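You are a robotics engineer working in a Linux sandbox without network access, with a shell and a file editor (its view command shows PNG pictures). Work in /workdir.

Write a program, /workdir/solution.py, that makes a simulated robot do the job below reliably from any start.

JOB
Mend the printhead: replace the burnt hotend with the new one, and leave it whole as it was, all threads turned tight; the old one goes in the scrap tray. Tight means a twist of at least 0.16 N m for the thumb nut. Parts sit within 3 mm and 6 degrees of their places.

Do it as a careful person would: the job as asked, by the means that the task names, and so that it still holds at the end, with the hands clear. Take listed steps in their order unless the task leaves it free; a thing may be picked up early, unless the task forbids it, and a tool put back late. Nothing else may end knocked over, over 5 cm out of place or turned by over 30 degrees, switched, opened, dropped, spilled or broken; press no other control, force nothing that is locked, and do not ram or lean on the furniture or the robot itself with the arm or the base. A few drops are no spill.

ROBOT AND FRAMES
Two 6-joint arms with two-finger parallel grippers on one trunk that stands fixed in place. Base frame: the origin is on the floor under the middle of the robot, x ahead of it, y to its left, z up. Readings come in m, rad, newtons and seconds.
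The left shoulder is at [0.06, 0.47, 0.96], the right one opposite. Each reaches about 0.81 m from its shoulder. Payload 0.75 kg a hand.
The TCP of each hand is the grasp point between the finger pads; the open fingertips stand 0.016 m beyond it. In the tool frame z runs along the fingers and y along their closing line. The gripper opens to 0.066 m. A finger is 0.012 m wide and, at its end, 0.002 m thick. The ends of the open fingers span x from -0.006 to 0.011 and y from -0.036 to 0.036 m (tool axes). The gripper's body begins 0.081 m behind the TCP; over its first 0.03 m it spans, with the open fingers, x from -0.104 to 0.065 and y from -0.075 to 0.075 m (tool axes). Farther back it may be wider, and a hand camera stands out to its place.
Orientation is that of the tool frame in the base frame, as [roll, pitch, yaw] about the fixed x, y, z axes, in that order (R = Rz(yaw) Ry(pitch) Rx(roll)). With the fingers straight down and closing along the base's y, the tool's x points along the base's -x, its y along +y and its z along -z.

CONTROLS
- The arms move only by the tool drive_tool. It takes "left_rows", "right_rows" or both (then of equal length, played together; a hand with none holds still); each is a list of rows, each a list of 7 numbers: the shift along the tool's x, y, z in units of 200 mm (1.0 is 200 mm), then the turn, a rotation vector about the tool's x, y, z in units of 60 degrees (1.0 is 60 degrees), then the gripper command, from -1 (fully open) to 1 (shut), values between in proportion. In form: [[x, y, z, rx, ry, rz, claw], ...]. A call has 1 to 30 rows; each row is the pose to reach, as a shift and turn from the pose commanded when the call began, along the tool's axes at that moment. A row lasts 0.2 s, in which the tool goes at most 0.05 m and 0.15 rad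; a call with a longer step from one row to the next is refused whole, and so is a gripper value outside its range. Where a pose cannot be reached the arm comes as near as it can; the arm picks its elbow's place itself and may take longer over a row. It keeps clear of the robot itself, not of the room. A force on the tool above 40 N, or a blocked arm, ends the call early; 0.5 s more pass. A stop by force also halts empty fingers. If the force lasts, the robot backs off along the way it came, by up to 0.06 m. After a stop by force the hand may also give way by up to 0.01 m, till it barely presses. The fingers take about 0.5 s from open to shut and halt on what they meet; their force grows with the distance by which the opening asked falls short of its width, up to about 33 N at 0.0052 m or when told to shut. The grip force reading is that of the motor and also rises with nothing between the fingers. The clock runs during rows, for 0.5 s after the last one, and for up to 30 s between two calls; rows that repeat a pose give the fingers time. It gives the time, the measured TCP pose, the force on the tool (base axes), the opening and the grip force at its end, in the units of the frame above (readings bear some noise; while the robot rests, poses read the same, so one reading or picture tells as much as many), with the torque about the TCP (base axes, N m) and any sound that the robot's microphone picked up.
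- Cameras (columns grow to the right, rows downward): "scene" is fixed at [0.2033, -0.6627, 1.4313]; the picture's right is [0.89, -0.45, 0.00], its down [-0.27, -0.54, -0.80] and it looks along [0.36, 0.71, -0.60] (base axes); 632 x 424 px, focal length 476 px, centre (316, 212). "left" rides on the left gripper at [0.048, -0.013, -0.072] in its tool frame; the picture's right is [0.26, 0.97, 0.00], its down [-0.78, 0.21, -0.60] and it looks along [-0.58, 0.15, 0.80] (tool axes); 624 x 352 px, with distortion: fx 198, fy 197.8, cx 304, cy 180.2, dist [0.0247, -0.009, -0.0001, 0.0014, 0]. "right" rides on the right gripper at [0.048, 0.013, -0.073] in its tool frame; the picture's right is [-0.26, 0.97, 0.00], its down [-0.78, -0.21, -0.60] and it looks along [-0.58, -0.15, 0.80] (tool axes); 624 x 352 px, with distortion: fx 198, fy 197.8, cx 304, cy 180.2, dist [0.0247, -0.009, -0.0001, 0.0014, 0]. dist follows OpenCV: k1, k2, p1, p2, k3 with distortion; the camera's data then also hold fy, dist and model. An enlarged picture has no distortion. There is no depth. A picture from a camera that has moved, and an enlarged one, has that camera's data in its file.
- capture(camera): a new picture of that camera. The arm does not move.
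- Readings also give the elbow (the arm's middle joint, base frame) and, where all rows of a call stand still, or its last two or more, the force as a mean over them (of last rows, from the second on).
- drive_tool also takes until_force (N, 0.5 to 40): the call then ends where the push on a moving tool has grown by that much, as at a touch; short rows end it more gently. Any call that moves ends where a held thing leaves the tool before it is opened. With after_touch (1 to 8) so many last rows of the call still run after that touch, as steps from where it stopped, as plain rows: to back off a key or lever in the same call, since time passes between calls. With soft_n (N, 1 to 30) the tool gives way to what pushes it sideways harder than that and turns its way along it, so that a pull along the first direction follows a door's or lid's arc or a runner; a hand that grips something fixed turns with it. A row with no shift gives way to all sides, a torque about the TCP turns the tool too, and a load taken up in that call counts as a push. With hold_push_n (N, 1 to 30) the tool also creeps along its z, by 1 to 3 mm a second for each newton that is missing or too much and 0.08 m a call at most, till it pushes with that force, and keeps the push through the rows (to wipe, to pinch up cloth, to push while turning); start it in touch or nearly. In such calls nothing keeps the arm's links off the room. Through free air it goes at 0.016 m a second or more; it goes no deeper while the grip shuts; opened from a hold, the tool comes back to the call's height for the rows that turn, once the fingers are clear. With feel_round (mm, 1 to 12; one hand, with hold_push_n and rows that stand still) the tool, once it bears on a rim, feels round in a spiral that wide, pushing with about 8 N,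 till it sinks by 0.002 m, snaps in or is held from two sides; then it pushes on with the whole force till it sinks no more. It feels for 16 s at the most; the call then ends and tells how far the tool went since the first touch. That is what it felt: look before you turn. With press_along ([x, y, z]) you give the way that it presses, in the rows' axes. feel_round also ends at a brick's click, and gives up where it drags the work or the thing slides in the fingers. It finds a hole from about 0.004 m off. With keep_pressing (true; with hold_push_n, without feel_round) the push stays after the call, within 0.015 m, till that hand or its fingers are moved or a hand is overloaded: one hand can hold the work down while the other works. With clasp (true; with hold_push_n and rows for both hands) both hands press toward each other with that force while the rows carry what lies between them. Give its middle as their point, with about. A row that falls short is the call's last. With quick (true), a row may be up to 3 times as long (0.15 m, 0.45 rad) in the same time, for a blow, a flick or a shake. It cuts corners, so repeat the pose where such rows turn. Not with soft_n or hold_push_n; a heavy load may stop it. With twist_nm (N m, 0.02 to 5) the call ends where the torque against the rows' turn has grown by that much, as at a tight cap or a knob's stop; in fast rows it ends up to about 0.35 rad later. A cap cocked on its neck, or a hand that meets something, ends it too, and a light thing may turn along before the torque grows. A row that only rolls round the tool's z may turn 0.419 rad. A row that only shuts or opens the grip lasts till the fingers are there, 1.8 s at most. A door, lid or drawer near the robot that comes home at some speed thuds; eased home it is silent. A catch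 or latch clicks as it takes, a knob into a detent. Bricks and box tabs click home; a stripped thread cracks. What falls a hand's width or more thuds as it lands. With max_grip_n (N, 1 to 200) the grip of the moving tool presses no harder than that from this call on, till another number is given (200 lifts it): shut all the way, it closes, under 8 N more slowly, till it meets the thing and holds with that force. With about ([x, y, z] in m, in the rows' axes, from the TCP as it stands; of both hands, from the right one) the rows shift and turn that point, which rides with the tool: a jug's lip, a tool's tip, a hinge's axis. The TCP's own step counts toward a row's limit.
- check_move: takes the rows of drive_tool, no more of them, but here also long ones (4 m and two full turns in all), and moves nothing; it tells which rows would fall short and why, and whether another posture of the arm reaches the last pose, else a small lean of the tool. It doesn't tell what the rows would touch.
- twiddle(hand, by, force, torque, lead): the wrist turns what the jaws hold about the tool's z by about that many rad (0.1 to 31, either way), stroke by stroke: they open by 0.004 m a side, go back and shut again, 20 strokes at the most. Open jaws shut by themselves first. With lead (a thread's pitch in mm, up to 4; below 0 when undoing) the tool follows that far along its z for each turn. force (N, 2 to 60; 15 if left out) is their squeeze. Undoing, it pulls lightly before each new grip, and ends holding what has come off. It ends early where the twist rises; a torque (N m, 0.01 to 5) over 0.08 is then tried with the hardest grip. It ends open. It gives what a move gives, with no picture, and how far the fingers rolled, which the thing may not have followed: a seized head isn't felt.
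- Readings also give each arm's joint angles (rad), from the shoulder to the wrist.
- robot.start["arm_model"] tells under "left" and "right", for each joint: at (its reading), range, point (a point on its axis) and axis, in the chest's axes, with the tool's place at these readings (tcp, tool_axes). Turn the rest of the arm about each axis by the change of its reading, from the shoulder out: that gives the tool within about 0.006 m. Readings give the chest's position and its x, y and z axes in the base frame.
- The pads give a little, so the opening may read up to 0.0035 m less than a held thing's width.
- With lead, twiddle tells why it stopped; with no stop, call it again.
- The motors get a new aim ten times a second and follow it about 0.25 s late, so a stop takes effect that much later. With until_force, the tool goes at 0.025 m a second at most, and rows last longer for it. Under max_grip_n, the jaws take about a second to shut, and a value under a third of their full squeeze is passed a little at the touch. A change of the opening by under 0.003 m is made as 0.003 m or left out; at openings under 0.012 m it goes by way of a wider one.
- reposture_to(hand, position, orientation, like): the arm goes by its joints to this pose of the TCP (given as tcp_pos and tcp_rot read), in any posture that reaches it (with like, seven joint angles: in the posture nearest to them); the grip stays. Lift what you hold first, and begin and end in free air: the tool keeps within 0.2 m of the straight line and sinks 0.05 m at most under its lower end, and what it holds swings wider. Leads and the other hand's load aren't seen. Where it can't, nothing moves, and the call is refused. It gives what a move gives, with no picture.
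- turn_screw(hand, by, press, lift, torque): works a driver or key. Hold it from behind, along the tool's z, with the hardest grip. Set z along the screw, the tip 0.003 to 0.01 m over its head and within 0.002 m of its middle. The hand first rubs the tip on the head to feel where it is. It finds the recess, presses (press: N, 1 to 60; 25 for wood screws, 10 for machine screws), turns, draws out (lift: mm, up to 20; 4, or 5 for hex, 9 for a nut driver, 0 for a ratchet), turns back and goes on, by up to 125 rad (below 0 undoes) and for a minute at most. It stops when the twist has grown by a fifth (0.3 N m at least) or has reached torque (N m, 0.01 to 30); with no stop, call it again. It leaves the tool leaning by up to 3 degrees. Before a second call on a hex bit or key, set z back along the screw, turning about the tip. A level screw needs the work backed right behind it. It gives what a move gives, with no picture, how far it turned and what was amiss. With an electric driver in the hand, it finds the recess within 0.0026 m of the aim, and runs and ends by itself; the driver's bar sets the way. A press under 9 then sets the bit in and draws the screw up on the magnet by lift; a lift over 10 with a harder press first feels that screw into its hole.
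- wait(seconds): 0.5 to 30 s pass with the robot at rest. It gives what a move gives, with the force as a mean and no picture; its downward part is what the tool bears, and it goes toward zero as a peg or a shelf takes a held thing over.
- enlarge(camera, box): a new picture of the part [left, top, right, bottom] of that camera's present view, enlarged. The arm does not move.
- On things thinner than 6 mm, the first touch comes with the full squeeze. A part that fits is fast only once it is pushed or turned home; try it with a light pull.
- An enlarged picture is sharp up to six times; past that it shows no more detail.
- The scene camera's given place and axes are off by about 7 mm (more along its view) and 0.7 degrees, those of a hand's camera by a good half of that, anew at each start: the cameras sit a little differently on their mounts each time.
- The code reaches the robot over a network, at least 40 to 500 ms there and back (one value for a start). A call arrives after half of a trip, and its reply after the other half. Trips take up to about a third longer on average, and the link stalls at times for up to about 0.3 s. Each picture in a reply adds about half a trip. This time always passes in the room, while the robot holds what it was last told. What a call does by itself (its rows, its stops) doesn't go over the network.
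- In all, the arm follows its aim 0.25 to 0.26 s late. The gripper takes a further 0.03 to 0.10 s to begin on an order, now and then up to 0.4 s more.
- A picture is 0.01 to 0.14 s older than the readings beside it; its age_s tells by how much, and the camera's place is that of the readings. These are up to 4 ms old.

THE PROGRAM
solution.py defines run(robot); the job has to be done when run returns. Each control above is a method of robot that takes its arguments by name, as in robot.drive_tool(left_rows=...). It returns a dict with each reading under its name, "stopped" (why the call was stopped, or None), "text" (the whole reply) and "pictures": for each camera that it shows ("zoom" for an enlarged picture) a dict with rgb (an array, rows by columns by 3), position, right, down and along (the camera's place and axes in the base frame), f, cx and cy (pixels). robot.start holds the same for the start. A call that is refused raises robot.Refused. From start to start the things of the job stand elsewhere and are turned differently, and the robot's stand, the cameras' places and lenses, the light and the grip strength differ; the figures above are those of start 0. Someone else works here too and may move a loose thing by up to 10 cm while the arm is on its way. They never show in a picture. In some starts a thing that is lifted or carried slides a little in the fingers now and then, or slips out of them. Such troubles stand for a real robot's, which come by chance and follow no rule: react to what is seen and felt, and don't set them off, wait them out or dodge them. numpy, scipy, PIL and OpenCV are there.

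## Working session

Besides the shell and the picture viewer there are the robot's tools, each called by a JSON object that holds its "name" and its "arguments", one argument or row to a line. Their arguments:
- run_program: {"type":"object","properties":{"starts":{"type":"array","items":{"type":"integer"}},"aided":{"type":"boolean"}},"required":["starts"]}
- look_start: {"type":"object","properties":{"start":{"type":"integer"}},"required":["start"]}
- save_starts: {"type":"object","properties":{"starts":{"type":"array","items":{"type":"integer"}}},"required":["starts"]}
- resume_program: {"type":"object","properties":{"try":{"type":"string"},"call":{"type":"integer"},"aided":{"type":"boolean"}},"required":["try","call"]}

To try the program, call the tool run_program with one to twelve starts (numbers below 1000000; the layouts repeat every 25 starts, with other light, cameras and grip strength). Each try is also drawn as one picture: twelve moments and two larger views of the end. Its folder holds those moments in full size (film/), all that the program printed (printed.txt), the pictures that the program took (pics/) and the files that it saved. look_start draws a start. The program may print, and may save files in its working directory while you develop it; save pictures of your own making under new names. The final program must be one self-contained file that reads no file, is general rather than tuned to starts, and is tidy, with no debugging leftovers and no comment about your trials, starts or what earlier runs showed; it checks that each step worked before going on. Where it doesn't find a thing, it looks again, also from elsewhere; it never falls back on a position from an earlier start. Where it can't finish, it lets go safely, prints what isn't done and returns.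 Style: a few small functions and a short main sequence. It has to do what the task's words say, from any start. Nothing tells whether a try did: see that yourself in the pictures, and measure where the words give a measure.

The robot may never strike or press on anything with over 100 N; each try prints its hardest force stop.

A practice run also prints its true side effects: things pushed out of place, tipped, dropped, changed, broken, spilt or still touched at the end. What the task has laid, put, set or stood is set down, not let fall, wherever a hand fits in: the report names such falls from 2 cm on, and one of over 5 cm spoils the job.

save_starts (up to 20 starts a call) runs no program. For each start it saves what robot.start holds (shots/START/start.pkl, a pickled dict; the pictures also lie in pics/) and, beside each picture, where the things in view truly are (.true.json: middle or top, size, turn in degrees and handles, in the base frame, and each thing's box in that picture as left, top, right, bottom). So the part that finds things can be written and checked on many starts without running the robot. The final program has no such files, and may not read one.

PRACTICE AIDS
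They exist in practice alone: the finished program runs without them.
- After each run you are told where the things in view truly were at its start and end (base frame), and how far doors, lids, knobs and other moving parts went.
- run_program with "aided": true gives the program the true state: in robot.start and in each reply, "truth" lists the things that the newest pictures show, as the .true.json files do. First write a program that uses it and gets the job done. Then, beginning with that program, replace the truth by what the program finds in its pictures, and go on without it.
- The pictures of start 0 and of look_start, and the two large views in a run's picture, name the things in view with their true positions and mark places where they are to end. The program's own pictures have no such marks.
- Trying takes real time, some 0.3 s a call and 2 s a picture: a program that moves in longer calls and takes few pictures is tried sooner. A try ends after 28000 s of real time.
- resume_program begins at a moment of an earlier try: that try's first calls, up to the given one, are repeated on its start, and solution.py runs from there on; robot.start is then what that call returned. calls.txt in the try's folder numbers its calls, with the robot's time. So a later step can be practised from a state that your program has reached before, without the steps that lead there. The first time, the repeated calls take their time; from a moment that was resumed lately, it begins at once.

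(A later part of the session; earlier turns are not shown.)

```bash
cd /workdir; cat src/job.py
```

```text
# ---------------------------------------------------------------- taking and setting down

def span(thing):
    return Hand.STROKE if thing.turns else 2 * thing.width * MM


def grasp(thing, azimuth=np.pi, tilt=0.0):
    """Tool pose, in the thing's frame, for a grip. Across its length, a hotend is taken corner to corner."""
    across = thing.model is HOTEND and abs(np.sin(azimuth)) > 0.7
    hold = np.array((-8.5, 0, 16) if across else thing.hold, float)
    hold += (6 * np.sin(tilt) * np.cos(azimuth), 6 * np.sin(tilt) * np.sin(azimuth), 4 - 4 * np.cos(tilt))
    hold[2] = min(hold[2], thing.height / MM - 2.5)
    return pose(hold * MM, pointing(azimuth, tilt)) @ pose((-PAD if thing.turns or tilt else 0, 0, -TIP))


def sides(thing):
    """Azimuths, in degrees, from which the thing can be gripped."""
    return (180, 0, 64, 116, 244, 296) if thing.model is HOTEND else range(180, 540, 360 // (thing.turns or 12))


def grasps(hand, thing, T):
    """The grips that the thing allows at pose T, the most upright and square first."""
    options = itertools.product(range(0, 56 if thing.model is HOTEND else 181, 5), (0, 4, -4, 8, -8, 12, -12), sides(thing))
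    grips = [(grasp(thing, (side + skew) * DEG, tilt * DEG), abs(skew) + 20 * (side % 30 > 0) + tilt / 100)
             for tilt, skew, side in options]
    leans = [np.arccos(np.clip(-T[2, :3] @ grip[:3, 2], -1, 1)) / DEG for grip, _ in grips]
    for k in sorted(range(len(grips)), key=lambda k: leans[k] + grips[k][1]):
        fingers = [(model, grips[k][0] @ A) for model, A in hand.fingers(span(thing))]
        if leans[k] < 57 and not touching(fingers, [(thing.model, pose())], 2.5 * MM):
            yield grips[k][0]


def clearance(thing, T, grip):
    """How far the fingertips reach below the top of the thing at pose T."""
    return apply(T, thing.model.corners)[:, 2].max() - apply(T @ grip, (PAD, 0, TIP))[2]


def reach_round(bench, hand, thing, grip):
    """Bring the open fingers down on both sides of the thing."""
    hand.spread_to(span(thing))
    clear = clearance(thing, bench.where(thing), grip)
    bench.travel(hand, raised(bench.where(thing) @ grip, clear + 20 * MM))
    bench.look(hand, thing)
    hand.move(raised(bench.where(thing) @ grip, clear + 4 * MM), pace=0.012)
    bench.look(hand, thing)
    hand.trim(raised(bench.where(thing) @ grip, clear + 4 * MM), 1.5 * MM)
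    hand.move(bench.where(thing) @ grip, pace=0.008)
    hand.trim(bench.where(thing) @ grip, 0.7 * MM)


def pull(hand, lift):
    """Raise the hand by lift, pulling harder if what it holds sits fast."""
    start = hand.tool
    for more in (0, 10, 20, 30):
        hand.move(raised(start, lift + more * MM), pace=0.008, free=False)
        if hand.tool[2, 3] > start[2, 3] + lift - 6 * MM:
            return
    raise Trouble(f'the {hand.held.name} does not come off')


def pick_up(bench, hand, thing, grip):
    """Take the thing and lift it clear of the bench, or of the guides on the stand."""
    reach_round(bench, hand, thing, grip)
    if thing.on_stand is not None and thing in bench.nuts and lift_of(thing) < THREAD + 3 * MM:
        undo(bench, hand, thing)
    hand.shut()
    T, carrier = bench.where(thing), bench.carrier(thing)
    bench.lose(thing, T)
    if not hand.grips(thing):
        raise Trouble(f'the fingers did not close on the {thing.name}')
    free = BENCH + thing.rise * MM - T[2, 3] if carrier is bench.stand else 0
    hand.hold(thing, grip @ pose(apply(inv(T @ grip), hand.tool[:3, 3]) * (1, 0, 1)))
    pull(hand, max(free, 0) + 10 * MM)
    if carrier is bench.stand:
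        bench.nudged(carrier)
        bench.look(hand, carrier)
    hand.check_load()


def set_down(bench, hand, T):
    """Stand the held thing at pose T and let go."""
    thing = hand.held
    bench.travel(hand, raised(T, 8 * MM) @ inv(hand.grip))
    hand.check_load()
    hand.move(raised(T, -1.5 * MM) @ inv(hand.grip), pace=0.005, free=False)
    if hand.load[2, 3] > T[2, 3] + 5.5 * MM and not bench.is_taken(T[:2, 3]):
        bench.taken.append(T[:2, 3])
        hand.rise(20 * MM)
        raise Trouble(f'something lies where the {thing.name} was to go')
    bench.note(thing, pose((*hand.load[:2, 3], T[2, 3]), T[:3, :3]), 1.5, 2)
    clear = clearance(thing, T, inv(hand.grip))
    hand.open(hand.opening + 14 * MM)
    hand.rise(clear + 20 * MM)
    bench.look(hand, thing)


def first_place(bench, hand, thing, grip, places):
    """The first of the places that the hand can serve with this grip, or None."""
    return next((T for T in places if bench.fits(hand, T @ grip, thing, 10 * MM, bench.tray)), None)


def take_for(bench, hand, thing, places):
    """Pick the thing up with a grip that serves one of the places. False if none does."""
    if hand.held is not thing:
        T = bench.where(thing)
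        grip = next((grip for margin in (3 * MM, -1 * MM) for grip in grasps(hand, thing, T)
                     if bench.fits(hand, T @ grip, thing, margin)
                     and first_place(bench, hand, thing, grip, places) is not None), None)
        if grip is not None:
            pick_up(bench, hand, thing, grip)
    return hand.held is thing


def ferry(bench, hand, thing, places):
    """Move the thing to one of the places. False if that can't be done."""
    if not take_for(bench, hand, thing, places):
        return False
    T = first_place(bench, hand, thing, inv(hand.grip), places)
    set_down(bench, hand, below(bench, hand) if T is None else T)
    return T is not None


def below(bench, hand):
    """The nearest free place for the held thing as it hangs."""
    near, R = hand.load[:2, 3], hand.load[:3, :3]
    under = pose((*near, bench.mat.level(near) - (hand.held.model.corners @ R[2]).min()), R)
    places = itertools.islice(bench.free_places(hand.held, near, [R]), 200)
    T = first_place(bench, hand, hand.held, inv(hand.grip), places)
    return under if T is None else T


def parking(bench, thing, near, attitudes, clear=0.0, grips=()):
    """Free places, this far clear of the handover, at which the left hand has room for these grips, or the plain one."""
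    places = (T for T in bench.free_places(thing, near, attitudes) if norm(T[:2, 3] - HANDOVER) > clear
              and all(bench.fits(bench.left, T @ grip, thing, 14 * MM) for grip in grips or [grasp(thing)]))
    return list(itertools.islice(places, 20 * len(attitudes)))


def nearer(bench, T, share):
    """The place this share of the way from T to the left shoulder."""
    return (T[:3, 3] + share * (bench.left.shoulder - T[:3, 3]))[:2]


def beside_stand(bench, thing):
    stand = bench.belief[bench.stand]
    return parking(bench, thing, nearer(bench, stand, 0.12), [rot((0, 0, yaw_of(stand)))], 0.15)


def between_hands(bench, thing):
    """Places that both hands reach, with the thing pointing along the right arm."""
    way = HANDOVER - bench.right.shoulder[:2]
    return parking(bench, thing, HANDOVER, [rot((0, 0, np.arctan2(way[1], way[0]) + a)) for a in (np.pi, 0)])


def set_right(bench, thing):
    """Stand the thing upright within the left hand's reach, or get a step nearer to that. False if it can't be moved.

    A grip that leans 40 degrees at the start and 50 at the end tips it by a quarter turn. Where the arm
    cannot lean so, the thing is first laid where it can."""
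    T = bench.where(thing)
    side = min(np.multiply(sides(thing), DEG), key=lambda a: T[2, :2] @ (np.cos(a), np.sin(a)))
    clear = 0.15 * (thing.model is not HOTEND)
    now = 90 * round(np.arccos(np.clip(T[2, 2], -1, 1)) / (90 * DEG))
    for then in [now - 90, now] if now else [0]:
        attitudes = ANY_WAY @ rot(then * DEG * np.array([-np.sin(side), np.cos(side), 0]))
        grips = [grasp(thing, side, (now - 40) * DEG)] if now else []
        grips.append(grasp(thing, side, then * DEG) if then else grasp(thing))
        if ferry(bench, bench.left, thing, parking(bench, thing, nearer(bench, T, 0.3), attitudes, clear, grips)):
            return True
    return False


def make_way(bench, hand):
    """Take a hand back to its own side of the bench."""
    bench.face(hand, np.r_[Bench.LOOKOUTS[hand.side][0], BENCH], 0.32)


def easiest(hand, poses):
    """The first of the poses that leaves the elbow well bent, or else the one that bends it most."""
    def bend(T):
        q = hand.joints_for(T, 0.01)
        return 0 if q is None else min(q[2], 0.85)

    return max(poses, key=bend)


def scrape(hand, thing, T, goal):
    """Tool poses between which the shut fingertips, pressed on a thing at T, drag it towards a goal."""
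    spots = apply(T, np.array([(-25, 0, 0), (9, 0, 0)] if thing.model is HOTEND else [thing.patch]) * MM)
    spot = np.r_[spots[np.argmin(norm(spots - hand.shoulder)), :2], apply(T, thing.model.corners)[:, 2].max() - 10 * MM]
    way = (goal - T[:3, 3]) * (1, 1, 0)
    x, y, _ = spot - hand.shoulder
    return [easiest(hand, (pose(p, pointing(np.arctan2(y, x), tilt)) @ planar(0, 0, 0, np.pi / 2) @ pose((-PAD, 0, -TIP))
                           for tilt in np.arange(0, 56, 2.5) * DEG)) for p in (spot, spot + way / norm(way) * RAKE)]


def hook(hand, T, goal):
    """Tool poses between which one finger, behind the extruder, draws the stand at T towards a goal."""
    far = np.sign((T[:3, 3] - goal) @ T[:3, 1])
    start = easiest(hand, (T @ pose(np.array([57, 27 * far, 45]) * MM, rot((far * lean, 0, 0)) @ pointing(np.pi))
                           @ pose((-PAD, far * HOOK / 2, -TIP)) for lean in np.arange(0, 26, 2.5) * DEG))
    return start, pose(-far * RAKE * T[:3, 1]) @ start


def rake(bench, hand, thing, goal):
    """Drag a thing that can't be lifted some way towards a goal."""
    def path():
        return hook(hand, bench.where(thing), goal) if heavy else scrape(hand, thing, bench.where(thing), goal)

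    heavy = thing is bench.stand
    hand.spread_to(HOOK)
    bench.travel(hand, raised(path()[0], 45 * MM))
    bench.look(hand, thing)
    start, end = path()
    hand.spread_to(HOOK * heavy)
    hand.move(raised(start, 20 * MM), pace=0.008)
    hand.trim(raised(start, 20 * MM), 2 * MM)
    hand.move(start, end, raised(end, 50 * MM), pace=0.005, free=False)
    hand.open()
    bench.lose(thing, bench.where(thing))


def reach_stand(bench):
    """Find the stand and, if it has been put too far off, draw it in till the hand can work upright on it."""
    hand = bench.left
    for _ in range(6):
        if not bench.stand.known:
            bench.find(hand, bench.stand)
        if all(hand.reaches(raised(bench.belief[bench.stand] @ nut.home @ grasp(nut), 25 * MM)) for nut in bench.nuts):
            return
        if hand.held:
            ferry(bench, hand, hand.held, beside_stand(bench, hand.held))
        rake(bench, hand, bench.stand, hand.shoulder)
    raise Trouble('the stand is out of reach')


def trace(bench, thing):
    """See to it that the left hand knows where a thing is."""
    reach_stand(bench)
    if bench.left.held is not thing and not bench.carrier(thing).known:
        bench.find(bench.left, thing, first=3 * (thing.model is HOTEND))


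def clear_round(bench, thing):
    """Move one of the loose parts that hem a thing in. False if none can be moved."""
    loose = [t for t in [*bench.covers, bench.new] if t is not thing and t.known and t.on_stand is None]
    return any(ferry(bench, bench.left, t, beside_stand(bench, t)) for t in loose
               if touching([(t.model, bench.where(t))], [(thing.model, bench.where(thing))], 20 * MM))


def pass_across(bench, thing):
    """The right hand moves a thing towards the left one."""
    hand = bench.right
    make_way(bench, bench.left)
    if not hand.held:
        bench.find(hand, thing, first=1)
    if take_for(bench, hand, thing, parking(bench, thing, HANDOVER, ANY_WAY)):
        ferry(bench, hand, thing, parking(bench, thing, HANDOVER, ANY_WAY))
    else:
        rake(bench, hand, thing, hand.shoulder)
    make_way(bench, hand)
    bench.find(bench.left, thing)


def bring_near(bench, thing):
    """Get a thing to where the left hand can take it from above."""
    hand = bench.left
    for _ in range(8):
        if bench.right.held:
            pass_across(bench, thing)
        trace(bench, thing)
        T = bench.where(thing)
        free = not hand.held and T[2, 2] > 0.8 and not bench.leans_on_stand(thing)
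        if thing.on_stand is not None or free and bench.fits(hand, T @ grasp(thing), thing, 3 * MM):
            return
        if set_right(bench, thing) or clear_round(bench, thing):
            continue
        if T[1, 3] < 0:
            pass_across(bench, thing)
        else:
            room = (P[:3, 3] for P in parking(bench, thing, nearer(bench, T, 0.06), [rot((0, 0, yaw_of(T)))]))
            rake(bench, hand, thing, next((p for p in room if norm((p - T[:3, 3])[:2]) > 15 * MM), hand.shoulder))
    raise Trouble(f'the left hand cannot get hold of the {thing.name}')


# ---------------------------------------------------------------- the thumb nuts

def lift_of(part):
    """How far a part on the stand is above its seat."""
    return part.on_stand[2, 3] - part.home[2, 3]


def regrip(bench, hand, nut, roll):
    """Open the fingers, swing the wrist to this angle and centre it on the nut."""
    hand.spread_to(38 * MM)
    hand.roll(roll)
    bench.nudged(bench.stand, 1.2, 1)
    bench.look(hand, bench.stand)
    azimuth = yaw_of(inv(bench.where(nut)) @ hand.tool) + np.pi
    hand.trim(bench.where(nut) @ grasp(nut, azimuth), 1 * MM)


def check_grip(bench, hand, nut):
    if not hand.grips(nut):
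        bench.nudged(bench.stand, 5, 5)
        bench.lose(nut, bench.where(nut))
        raise Trouble('the fingers lost the thumb nut')


def stroke(bench, hand, nut, way, **options):
    """One swing of the wrist on the nut: way 1 undoes it, -1 does it up. False if it met a stop."""
    regrip(bench, hand, nut, -way * SWING)
    hand.claw = 1.0
    with contextlib.suppress(Stopped):
        hand.roll(way * SWING, **options)
    turned = hand.q[5] + way * SWING
    nut.on_stand = raised(nut.home, np.clip(lift_of(nut) + PITCH * turned / (2 * np.pi), 0, THREAD))
    check_grip(bench, hand, nut)
    return not hand.reply['stopped']


def undo(bench, hand, nut):
    """Turn the nut till a light pull lifts it."""
    for count in range(16):
        stroke(bench, hand, nut, 1, max_grip_n=15 if count else 30)
        if lift_of(nut) > THREAD - 0.2 * MM:
            start = hand.tool
            hand.rise(5 * MM)
            if hand.tool[2, 3] - start[2, 3] > 2.5 * MM:
                nut.on_stand = raised(nut.on_stand, hand.tool[2, 3] - start[2, 3])
                return
            hand.move(start, free=False)
    raise Trouble('the thumb nut does not come off')


def wring(bench, hand, nut):
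    """Turn on in small steps with the hardest grip; True once the twist shows the nut to be tight."""
    regrip(bench, hand, nut, 0.4)
    hand.shut(200)
    tight = 0
    for _ in range(12):
        hand.roll(hand.aim[5] - 0.05)
        check_grip(bench, hand, nut)
        tight += abs(hand.reply[hand.side + '_wrist_torque'][2]) > TWIST
        if tight == 2:
            return True
    return False


def do_up(bench, hand, nut):
    """Run the nut down its stud, the last turn slowly, and tighten it."""
    reach_round(bench, hand, nut, grasp(nut))
    for _ in range(14):
        step = 0.41 if lift_of(nut) > PITCH else 0.21
        if not stroke(bench, hand, nut, -1, step=step, max_grip_n=15, twist_nm=0.08) and wring(bench, hand, nut):
            return
    raise Trouble('the thumb nut does not get tight')


# ---------------------------------------------------------------- putting parts on

def sight(bench, hand):
    """Measure the held part and the stand; gives how far the part is from its seat."""
    hand.check_load()
    bench.look(hand, bench.stand)
    return (inv(bench.belief[bench.stand] @ hand.held.home) @ hand.load)[:3, 3]


def hover(bench, hand, above, now, height):
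    """Bring the held part from the height it is at now to this one; the duct has to pass astride the heater block."""
    first = 30 * MM if hand.held is bench.duct else height
    hand.move(raised(hand.tool, max(first - now, 0)), above(first), pace=0.008)
    if hand.held is bench.duct:
        sight(bench, hand)
        hand.trim(above(first), 1 * MM)
        hand.move(above(height), pace=0.008)


def enter(bench, hand, part, above):
    """Bring the held part's foot into its guides; if it catches on them, lift it and aim anew."""
    entry = (part.rise - part.seat[2]) * MM
    bench.travel(hand, above(entry + 8 * MM))
    for _ in range(20):
        miss = sight(bench, hand)
        if miss[2] < entry - 2 * MM and norm(miss[:2]) < 2.2 * MM:
            return
        if not entry - 2 * MM < miss[2] < entry + 11.5 * MM or norm(miss[:2]) > 5 * MM:
            hover(bench, hand, above, miss[2], entry + 6 * MM)
        elif hand.line_up(above(entry), hand.grip[:3, 3]):
            if hand.dip(above(entry), hand.grip[:3, 3], 7 * MM) < 3 * MM:
                hand.jiggle()
            bench.nudged(bench.stand, 0.4, 0.3)
    raise Trouble(f'the {part.name} does not go on')


def seat(bench, hand, part):
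    """Put the held part in its place on the stand."""
    def above(dz):
        return bench.belief[bench.stand] @ pose((0, 0, dz)) @ part.home @ inv(hand.grip)

    rest = THREAD if part in bench.nuts else 0
    hand.snapped = False
    enter(bench, hand, part, above)
    part.on_stand = raised(part.home, rest)
    with contextlib.suppress(Stopped):
        hand.move(above(rest - 2 * MM), pace=0.005, free=False)
        for force in (12, 17, 22, 27, 32):
            if part is bench.duct and not hand.snapped:
                hand.press(force)
    bench.nudged(bench.stand)
    verify(bench, hand, part, rest)
    if part is bench.duct and not hand.snapped:
        part.on_stand = raised(part.home, 3 * MM)
        raise Trouble('the air duct has not snapped in')


def verify(bench, hand, part, lift):
    """Let go, draw the hand up and see that the part sits in its place, this high over its seat."""
    guess, T = part.on_stand, bench.where(part)
    try:
        hand.open(span(part))
        bench.travel(hand, raised(T @ grasp(part), 40 * MM))
        picture = bench.look(hand, bench.stand)
    finally:
        bench.lose(part, T)
    part.on_stand = bench.inspect(hand, picture, part, guess, spread(np.array([0.4, 0.4, 2]), 1.5))
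    if not sits(part, lift):
        raise Trouble(f'the {part.name} does not sit in its place')
    part.on_stand = raised(part.home, lift)


def sits(part, lift):
    if part.on_stand is None:
        return False
    d = gap(part.home, part.on_stand)
    return norm(d[:2]) < 2 * MM and d[2] < lift + 2.2 * MM and norm(d[3:6 if part.turns else 5]) < 4 * DEG


# ---------------------------------------------------------------- the steps

def get_ready(bench):
    """Learn how the cameras sit, and find the stand and the scrap tray."""
    for hand, thing in [(bench.right, bench.tray), (bench.left, bench.stand)]:
        places = [(0.56, np.sign(hand.shoulder[1]) * 0.52), *Bench.LOOKOUTS[hand.side]]
        if not any(bench.face(hand, np.r_[place, BENCH], 0.28) and hand.calibrate() for place in places):
            raise Trouble(f'the {hand.side} camera does not show the fingertips')
        bench.find(hand, thing)
        for turn in (-0.8, 1.2):
            bench.revisit(hand, thing, 0.22, turn)
        make_way(bench, hand)
    bench.find(bench.left, bench.new, first=3)


def take_off(bench, part):
    """Take a part off the stand and leave it on the bench."""
    hand = bench.left
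    trace(bench, part)
    if not hand.held and bench.leans_on_stand(part):
        bring_near(bench, part)
    if part.on_stand is not None:
        pick_up(bench, hand, part, grasp(part))
    if hand.held:
        ferry(bench, hand, part, between_hands(bench, part) if part is bench.old else beside_stand(bench, part))


def scrap(bench, old):
    """The right hand lays the burnt hotend in the tray."""
    def places():
        return [bench.belief[bench.tray] @ pose((0, 0, 4 * MM), R) @ pose((7 * MM, 0, 0)) for R in ANY_WAY]

    def in_tray():
        middle = apply(inv(bench.belief[bench.tray]) @ bench.where(old), (-7 * MM, 0, 0))
        return not hand.held and np.abs(middle[:2]).max() < 35 * MM

    hand = bench.right
    make_way(bench, bench.left)
    if not bench.tray.known:
        bench.find(hand, bench.tray)
    if not hand.held:
        bench.find(hand, old, first=1)
    if not in_tray() and take_for(bench, hand, old, places()):
        bench.revisit(hand, bench.tray, 0.28)
        ferry(bench, hand, old, places())
        bench.revisit(hand, bench.tray, 0.28)
    elif not in_tray():
        make_way(bench, hand)
        bench.find(bench.left, old)
        ferry(bench, bench.left, old, between_hands(bench, old))
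    if not in_tray():
        raise Trouble('the burnt hotend is not in the tray')
    make_way(bench, hand)


def put_on(bench, part):
    hand = bench.left
    trace(bench, part)
    if sits(part, THREAD if part in bench.nuts else 0):
        return
    if not hand.held:
        bring_near(bench, part)
        pick_up(bench, hand, part, grasp(part))
    seat(bench, hand, part)


def tighten(bench, nut):
    put_on(bench, nut)
    do_up(bench, bench.left, nut)
    nut.on_stand = nut.home
    verify(bench, bench.left, nut, 0)


def recover(bench, hand):
    """After trouble: note what the fingers have lost, and draw an empty hand up."""
    if hand.held and not hand.grips(hand.held):
        bench.lose(hand.held, hand.load)
        hand.held = None
    if not hand.held and hand.opening > 10 * MM:
        hand.open(hand.opening + 12 * MM)
    if not (hand.held and bench.stand.known) and hand.tool[2, 3] < BENCH + 0.13:
        hand.rise(BENCH + 0.14 - hand.tool[2, 3])
    if not hand.held:
        hand.open()


def attempt(bench, step, *args):
    """Do a step, beginning it afresh after trouble."""
    for left in range(5, -1, -1):
        try:
            return step(bench, *args)
        except Trouble as trouble:
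            for hand in (bench.left, bench.right):
                with contextlib.suppress(Trouble):
                    recover(bench, hand)
            if not left or isinstance(trouble, Missing):
                raise
            print(f'Trying again: {trouble}.')


def plan(bench):
    return ([(get_ready,)]
            + [(take_off, part) for part in [*bench.covers, bench.old]] + [(scrap, bench.old)]
            + [(put_on, part) for part in [bench.new, bench.duct, bench.clamp, bench.fan, bench.guard]]
            + [(tighten, nut) for nut in bench.nuts])


def let_go(bench, hand):
    """Set down what a hand still holds, and draw it clear."""
    with contextlib.suppress(Trouble):
        if hand.held:
            set_down(bench, hand, below(bench, hand))
    with contextlib.suppress(Trouble):
        make_way(bench, hand)


def run(robot):
    bench = Bench(robot)
    steps = plan(bench)
    try:
        while steps:
            attempt(bench, *steps[0])
            del steps[0]
        print('The printhead is mended.')
    except Trouble as trouble:
        print(f'Giving up: {trouble}. Not done:')
        for step, *things in steps:
            print(' ', step.__name__.replace('_', ' '), *(thing.name for thing in things))
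    for hand in (bench.left, bench.right):
        let_go(bench, hand)
```

```bash
cd /workdir; cat src/bench.py
```

```text
# ---------------------------------------------------------------- what stands on the bench

class Mat:
    """The outline of the blue mat, as far as pictures have shown it."""

    def __init__(self):
        self.rim = np.zeros((0, 2), np.float32)

    def add(self, hand, picture, others):
        blue = max(picture.patches(COLOURS['blue'], others, picture.white), key=len, default=[])
        if len(blue) > 1500:
            points = hand.on_plane(picture, blue, MAT_TOP)[:, :2]
            points = points[norm(points - hand.camera[:2, 3]) < 0.3] / MM
            if len(points) > 1500:
                self.rim = cv2.convexHull(np.vstack([self.rim, points]).astype(np.float32))[:, 0]

    def depth(self, p):
        """How far inside the mat a place is; below 0 if outside."""
        return cv2.pointPolygonTest(self.rim, (p[0] / MM, p[1] / MM), True) * MM if len(self.rim) else -1

    def level(self, p):
        return MAT_TOP if self.depth(p) > 0 else BENCH


class Bench:
    """The things of the job, and how the hands' cameras find and follow them."""

    LIMITS = np.array([(0.39, -0.55), (0.76, 0.62)])
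    LOOKOUTS = {'left': [(0.53, 0.36), (0.44, 0.4), (0.5, 0.55), (0.55, 0.08), (0.44, 0.1)],
                'right': [(0.6, -0.3), (0.5, -0.02), (0.44, -0.25)]}
    GOOD = 0.7                                          # share of a thing's edges that a picture has to show

    def __init__(self, robot):
        self.belief, self.mat = Belief(), Mat()
        self.taken = []                                 # places at which something unforeseen was felt
        self.left, self.right = Hand(robot, 'left', self.belief), Hand(robot, 'right', self.belief)
        self.stand = Thing('stand', STAND, 'red', (53, 0, 56))
        self.tray = Thing('scrap tray', TRAY, 'red', (0, 0, 18), 2)
        self.nuts = [Thing('thumb nut', NUT, 'yellow', (0, 0, 9), 0, (*at, 75), 24, (0, 0, 4), 84, 180) for at in STUDS]
        self.guard = Thing('fan guard', GUARD, 'yellow', (0, 0, 7), 4, (0, 0, 67), 54, (0, 0, 2), 84, 100)
        self.fan = Thing('fan', FAN, 'dull', (0, 0, 10), 4, (0, 0, 52), 50, (0, 0, 5), 84, 100)
        self.clamp = Thing('clamp plate', CLAMP, 'orange', (0, 0, 7), 4, (0, 0, 44), 54, (0, 0, 2), 84, 100)
        self.duct = Thing('air duct', DUCT, 'teal', (0, 0, 22), 2, (-39, 0, 20), 52, (0, 0, 20), 27, 180)
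        self.old, self.new = (Thing(name, HOTEND, 'dull', (-6, 0, 16), 1, (0, 0, 20), 24, (3.5, 0, 18), 32, 45)
                              for name in ('burnt hotend', 'new hotend'))
        self.covers = [*self.nuts, self.guard, self.fan, self.clamp, self.duct]
        for part in [*self.covers, self.old]:
            part.on_stand = part.home
        self.things = [self.stand, self.tray, *self.covers, self.old, self.new]

    def carrier(self, thing):
        return thing if thing.on_stand is None else self.stand

    def where(self, thing):
        return self.belief[thing] if thing.on_stand is None else self.belief[self.stand] @ thing.on_stand

    def group(self, thing):
        riders = [t for t in self.things if thing is self.stand and t.on_stand is not None]
        return [(thing.model, pose())] + [(t.model, t.on_stand) for t in riders]

    def standing(self, *but):
        """Models and poses of what is known to stand on the bench."""
        return [(t.model, self.where(t)) for t in self.things
                if self.carrier(t).known and t not in but and self.carrier(t) not in but]

    def hiding(self, hand, *but):
        """What may hide a thing from this hand's camera."""
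        return hand.in_front() + [(model, inv(hand.camera) @ T, 0.8 * MM) for model, T in self.standing(*but)]

    def rivals(self, hand, thing):
        """What may hide a thing or be taken for it by its colour."""
        plain = thing.colour in ('dull', 'red')
        alike = [t for t in self.things if t is not thing and self.carrier(t).known and (plain or t.colour == thing.colour)]
        return hand.in_front() + [(t.model, inv(hand.camera) @ self.where(t), 0) for t in alike if self.carrier(t) is not thing]

    def leans_on_stand(self, part):
        stand = [(model, self.belief[self.stand] @ A) for model, A in self.group(self.stand)]
        return touching([(part.model, self.where(part))], stand, 5 * MM)

    def astray(self, part):
        """Whether a part was lost sight of at the stand."""
        lost = part.seat and not part.known and part.on_stand is None and part not in (self.left.held, self.right.held)
        return lost and part in self.belief.value and norm((self.belief[part] - self.belief[self.stand])[:2, 3]) < 0.14

    def note(self, thing, T, shift, turn, level=True):
        """Enter a thing as lying at about this pose; if it lies level, its height and tilt are sure."""
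        sure = np.array([shift, shift, 0.15]), np.array([0.05, 0.05, turn])
        self.belief.set(thing, T, spread(*sure) if level else spread(shift, turn))
        thing.known, thing.on_stand = True, None

    def lose(self, thing, T):
        """Enter a thing as no longer known; it was last at about T."""
        self.note(thing, T, 30, 10)
        thing.known = False

    def nudged(self, thing, shift=0.7, turn=0.5):
        self.belief.loosen(self.carrier(thing), spread(np.array([shift, shift, 0]), np.array([0, 0, turn])))

    # ------------------------------------------------------------ looking

    def match(self, hand, picture, thing, start=None):
        """Fit the thing to the picture and, if it fits, learn from that."""
        T = self.belief[thing]
        effects, prior = hand.effects(T, thing), inv(hand.camera) @ T
        others = self.hiding(hand, thing)
        if thing is self.stand and any(map(self.astray, self.things)):
            others.append((HEAP, prior, 0))
        T, cov, match = picture.locate(self.group(thing), prior, self.belief.link(effects)[1], others, start)
        if match > self.GOOD:
            self.belief.learn(effects, gap(prior, T), cov)
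        return match > self.GOOD

    def look(self, hand, thing):
        """Refine a thing's pose from a close picture, and give that. If the thing is not there, it is lost."""
        thing = self.carrier(thing)
        picture = hand.photo(np.vstack([apply(self.belief[thing] @ A, m.corners) for m, A in self.group(thing)]))
        for shift in (3, 8, 0):
            if self.match(hand, picture, thing):
                return picture
            self.nudged(thing, shift, shift)
        thing.known = False
        raise Trouble(f'the {thing.name} is not where it was')

    def revisit(self, hand, thing, distance, turn=0.0):
        """Go and look at a thing from this distance."""
        self.face(hand, apply(self.belief[thing], (0, 0, thing.height / 2)), distance, turn)
        return self.look(hand, thing)

    def inspect(self, hand, picture, part, near, cov):
        """A part's pose on the stand, sought about the given one; None if it is not there."""
        stand = inv(hand.camera) @ self.belief[self.stand]
        R = both(stand[:3, :3])
        T, _, match = picture.locate([(part.model, pose())], stand @ near, R @ cov @ R.T, self.hiding(hand, part))
        return inv(stand) @ T if match > (self.GOOD if part.turns else 0.8) and self.coloured(hand, picture, part, T) else None

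    def coloured(self, hand, picture, thing, T):
        """Whether a part of one colour, fitted at T, shows that colour just inside its edges."""
        i = picture.visible(thing.model, T, self.hiding(hand, thing))[0]
        X = thing.model.points[i[thing.model.owner[i] >= 0]]
        inward = (0, 0, thing.height / 2) - X
        X = apply(T, X + 3 * MM * inward / norm(inward)[:, None])
        return thing not in self.covers or len(X) > 0 and picture.share(COLOURS[thing.colour], X, hand.lens.white) > 0.42

    def best_of(self, hand, picture, thing, guesses, cov):
        """The best match to the picture, and its pose, from rough guesses of a thing's pose in the room."""
        to_camera, group, others = inv(hand.camera), self.group(thing), self.hiding(hand, thing)
        R = both(to_camera[:3, :3])
        cov = R @ cov @ R.T
        hits = [(*hit, to_camera @ T) for T in guesses for hit in picture.search(group, to_camera @ T, cov, others, 2400, 2)]
        best = 0, None
        for _, hit, guess in sorted(hits, key=lambda h: -h[0])[:max(8, len(hits) // 4)]:
            T, _, match = picture.fit(group, hit, guess, cov, others)
            if match > best[0] and self.credible(hand, picture, thing, T):
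                best = match, hand.camera @ T
        return best

    def credible(self, hand, picture, thing, T):
        """Whether a thing fitted at T is within the picture, mostly unhidden, and not sunk into anything."""
        seen, bare = (len(picture.showing(self.group(thing), T, others)[0]) for others in (self.hiding(hand, thing), ()))
        corners = apply(T, thing.model.corners)
        return (seen > bare / 2 and np.all(np.abs(picture.project(corners) / picture.size - 0.5) < 0.52)
                and apply(hand.camera, corners)[:, 2].min() > BENCH - 15 * MM and self.coloured(hand, picture, thing, T)
                and not touching([(thing.model, hand.camera @ T)], self.standing(thing), -3 * MM))

    def tumbles(self, hand, picture, thing, spot):
        """Poses, tilted any way, in which the thing would look like the patch of its colour at this spot."""
        seen = apply(inv(hand.camera), spot)
        patches = [px for px in picture.patches(COLOURS[thing.colour], self.rivals(hand, thing), hand.lens.white) if len(px) > 300]
        if not patches:
            return []
        px = min(patches, key=lambda px: norm(px.mean(0) - picture.project(seen)))
        spin = 180 / thing.turns if thing.turns else 0
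        angles = np.random.default_rng(0).uniform((-180, 0, -spin), (180, thing.tumble, spin), (3000, 3))
        turns = Rotation.from_euler('ZYZ', angles, degrees=True)
        places, misfit = picture.likenesses(thing.model, px, hand.camera[:3, :3].T @ turns.as_matrix(), seen[2])
        places = apply(hand.camera, places)
        foot = places[:, 2] + (turns.as_matrix()[:, 2] @ thing.model.corners.T).min(1)
        misfit += np.abs(foot - np.clip(foot, self.mat.level(spot) - 10 * MM, spot[2] + 12 * MM))
        picks = []
        for k in np.argsort(misfit)[:600]:
            if len(picks) < 16 and all((turns[k] * turns[j].inv()).magnitude() > 20 * DEG for j in picks):
                picks.append(k)
        return [pose(places[k], turns[k].as_matrix()) for k in picks]

    def right_side(self, hand, picture, thing, T):
        """Pose T or the same turned over, which has the same outline: a nut then shows its collar, the fan no label."""
        over = T @ pose((0, 0, 16 * MM if thing.model is NUT else thing.height), rot((np.pi, 0, 0)))
        front, back = sorted((T, over), key=lambda A: -apply(inv(A), hand.camera[:3, 3])[2])
        seen = inv(hand.camera) @ front
        if thing.model is NUT:
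            return back if picture.fit([(COLLAR, pose())], seen, seen, spread(0.4, 0.5), (), 2)[2] > 0.5 else front
        return front if picture.share(COLOURS['white'], apply(seen, circle(5, 14.2) * MM), hand.lens.white) > 0.25 else back

    def recognise(self, hand, thing, spot, *hints):
        """Try whether the patch of colour at this spot belongs to the thing, standing or tumbled."""
        reach = 1.2 * thing.radius + norm(thing.patch[:2]) * MM
        picture = hand.photo(spot + reach * np.vstack([np.eye(3), -np.eye(3)]) * (1, 1, 0.5))
        last = self.belief.value.get(thing, pose())
        half = 180 / thing.turns if thing.turns else 1
        guesses = [planar(*spot, yaw_of(last) + a) @ pose(-np.array(thing.patch) * MM) for a in np.arange(-half, half, 15) * DEG]
        cov = spread(np.array([5, 5, 6]), np.array([2.5, 2.5, 8 if thing.turns else 0.1]))
        match, T = self.best_of(hand, picture, thing, hints or guesses, cov)
        if thing.tumble and thing in self.belief.value and match < 0.95:
            tumbled = self.best_of(hand, picture, thing, self.tumbles(hand, picture, thing, spot), spread(np.array([3, 3, 6]), 6))
            if tumbled[0] > match + 0.03:
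                match, T = tumbled[0], thing.alike(tumbled[1], last)
        if match < 0.8:
            return False
        if thing.model is NUT and abs(T[2, 2]) > 0.6 or thing.model is FAN:
            T = thing.alike(self.right_side(hand, picture, thing, T), last)
        flat = planar(*T[:2, 3], self.mat.level(T[:2, 3]), yaw_of(T))
        level = not thing.tumble or (T[2, 2] > np.cos(5 * DEG) and T[2, 3] < MAT_TOP + 12 * MM
                                     and not touching([(thing.model, flat)], self.standing(thing), -2 * MM))
        self.note(thing, flat if level else T, 30, 10, level)
        thing.known = self.match(hand, picture, thing, inv(hand.camera) @ T)
        if thing.known and not level:
            with contextlib.suppress(Trouble):
                for turn in (0.6, -0.6):
                    self.revisit(hand, thing, 0.18, turn)
        return thing.known

    def spot_at(self, hand, picture, px, thing):
        """Where the thing's patch is, if it shows at this pixel and the thing lies on what is under it."""
        lift = thing.patch[2] * MM
        floor = self.mat.level(hand.on_plane(picture, px, BENCH + lift))
        spots = np.array([hand.on_plane(picture, px, floor + lift + z * MM) for z in range(0, 90, 3)])
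        borne = np.arange(len(spots)) == 0
        for model, T in self.standing(thing):
            borne |= model.hides(100 * T[2, :3], apply(inv(T), spots - (0, 0, lift)))
        return spots[borne][-1]

    def survey(self, hand, thing):
        """Spots on the bench that have the thing's colour and could be it."""
        picture, spots = hand.photo(), []
        self.mat.add(hand, picture, self.hiding(hand, thing))
        colours = [thing.colour] + ['shiny'] * (thing.model is HOTEND)
        for px in (px for colour in colours for px in picture.patches(COLOURS[colour], self.rivals(hand, thing), picture.white)):
            spot = self.spot_at(hand, picture, px.mean(0), thing)
            size = np.sqrt(len(px)) * apply(inv(hand.camera), spot)[2] / picture.f[0]
            inside = np.all((spot[:2] > self.LIMITS[0] - 0.02) & (spot[:2] < self.LIMITS[1]))
            if inside and 0.01 < size < 3 * thing.radius and all(norm(spot - other) > 6 * MM for other in spots):
                spots.append(spot)
        return spots

    def in_seat(self, hand, part, turn):
        picture = self.revisit(hand, self.stand, 0.2, turn)
        part.on_stand = self.inspect(hand, picture, part, part.home, spread(np.array([1, 1, 4]), 3))
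        return part.on_stand is not None

    def rummage(self, hand, part, turn):
        """Seek a part that was lost at the stand by its edges alone: as it hung, then turned, then tilted."""
        self.revisit(hand, self.stand, 0.24, turn)
        grid = apply(self.belief[self.stand], np.mgrid[-116:131:14, -84:85:14, 30:31].reshape(3, -1).T * MM)
        picture = hand.photo(grid)
        last, patch = self.belief[part], np.array(part.patch) * MM
        spots = [self.spot_at(hand, picture, px, part) for px in picture.project(apply(inv(hand.camera), grid))]
        spins = np.outer(np.arange(30, 360 / (part.turns or 12), 30), (0, 0, DEG))
        for turns in [np.zeros((1, 3)), spins, circle(0.6, 0, n=6), circle(1.4, 0, n=6)][:2 + int(part.tumble / 45)]:
            guesses = [pose(spot, rot(v) @ rot((0, 0, yaw_of(last)))) @ pose(-patch) for spot in spots for v in turns]
            match, T = self.best_of(hand, picture, part, guesses, spread(6, 11))
            if match > (0.8 if part.turns else 0.92) and self.recognise(hand, part, apply(T, patch), T):
                return True
        return False

    def take_stock(self, hand, place):
        """Check on the parts that lie about a place: one that was shoved may be thought to hide another."""
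        for part in self.covers:
            if part.known and part.on_stand is None and norm(self.belief[part][:2, 3] - place) < 0.2:
                with contextlib.suppress(Trouble):
                    self.revisit(hand, part, 0.25)

    def scan(self, hand, thing, place, turn, near):
        """Look at a place, and try the spots there that could be the thing, the nearest first."""
        spots = self.survey(hand, thing) if self.face(hand, np.r_[place, BENCH], 0.32, turn) else []
        return any(self.recognise(hand, thing, spot) for spot in sorted(spots, key=lambda p: norm(p[:2] - near))[:4])

    def find(self, hand, thing, first=0):
        """Search for a thing, first where it was last, then all over this hand's part of the bench."""
        places = [self.belief[thing][:2, 3]] if thing in self.belief.value else []
        places += self.LOOKOUTS[hand.side][first:] + self.LOOKOUTS[hand.side][:first]
        astray = hand is self.left and self.astray(thing)
        for turn in (0, 0.8, -0.8):
            if astray and self.in_seat(hand, thing, turn) or any(self.scan(hand, thing, p, turn, places[0]) for p in places):
                return
            if hand is self.left:
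                self.take_stock(hand, places[0])
            if astray and turn >= 0 and self.rummage(hand, thing, turn):
                return
        raise Missing(f'the {thing.name} is nowhere to be seen')

    # ------------------------------------------------------------ free ways and places

    def travel(self, hand, T):
        """Go to T, or to a safe height over it: first up, then across what stands in the way, then down."""
        things = np.vstack([np.zeros((1, 3))] + [apply(A, model.points[::5]) for model, A in self.standing()])
        solids = hand.shape(pose()) + ([(hand.held.model, hand.grip)] if hand.held else hand.fingers(hand.asked))
        own = np.vstack([apply(A, model.points[::8]) for model, A in solids])

        def lack(A, floor=MAT_TOP):
            X = apply(A, own)
            tops = things[:, 2] - 2 * np.maximum(0, cdist(X[:, :2], things[:, :2]) - 0.015)
            return (np.maximum(tops.max(1), floor) + 10 * MM - X[:, 2]).max()

        def dodge(A):
            return raised(off_wall(A), max(0, lack(off_wall(A))))

        start, way = hand.tool, gap(hand.tool, T)
        floor = MAT_TOP + 20 * MM * (norm(way[:2]) > 0.02)
        height = max(A[2, 3] + lack(A, floor) for A in (moved(start, way * t) for t in np.linspace(0, 1, 20)))
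        corners = [raised(A, height - A[2, 3]) for A in (start, dodge(T)) if A[2, 3] < height - 2 * MM]
        hand.move(*(A for A in corners if hand.joints_for(A) is not None), dodge(T),
                  pace=0.02 if hand.held else 0.035, dodge=dodge)

    def face(self, hand, point, distance, turn=0.0):
        """Take the hand to where its camera has a free view of the point. False if there is no such place."""
        way = np.subtract(point, hand.shoulder)
        for tilt in np.arange(0, 60, 10) * DEG:
            R = pointing(np.arctan2(way[1], way[0]) + turn, tilt)
            T = off_wall(pose(point - R @ (hand.given_mount[:3, 3] + np.array([-0.2, 0, 0.98]) * distance), R))
            if hand.reaches(T):
                self.travel(hand, T)
                return True
        return False

    def fits(self, hand, tool, thing, margin, *but):
        """Whether the hand can stand at this pose and close on the thing."""
        shape = hand.shape(tool, span(thing)) + hand.shape(tool, thing.width * MM + 2 * margin)[1:]
        palm, *tips = (min(apply(T, model.corners), key=lambda p: p[2]) for model, T in shape[:3])
        return (palm[2] > (MAT_TOP if self.mat.depth(palm) > -0.06 else BENCH) + 4 * MM
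                and all(tip[2] > self.mat.level(tool[:2, 3]) - 2.5 * MM for tip in tips)
                and apply(tool, BULK)[:, 1].max() < WALL and hand.reaches(tool) and hand.reaches(raised(tool, 0.04))
                and not touching(shape, self.standing(self.carrier(thing), *but), margin))

    def is_taken(self, p):
        return any(norm(p - place) < 0.09 for place in self.taken)

    def free_places(self, thing, near, attitudes):
        """Level, free places for the thing near the left arm, the nearest first."""
        low, high = self.LIMITS + np.array([[1], [-1]]) * (thing.radius + 0.03)
        grid = np.mgrid[low[0]:high[0]:0.01, low[1]:high[1]:0.01].reshape(2, -1).T
        for p in grid[np.argsort(norm(grid - near))]:
            if (norm(p - self.left.shoulder[:2]) < 0.61 and abs(self.mat.depth(p)) > thing.radius + 0.012
                    and not self.is_taken(p)):
                for R in attitudes:
                    T = pose((*p, self.mat.level(p) - (thing.model.corners @ R[2]).min()), R)
                    if not touching([(thing.model, T)], self.standing(thing), 22 * MM):
                        yield T
```

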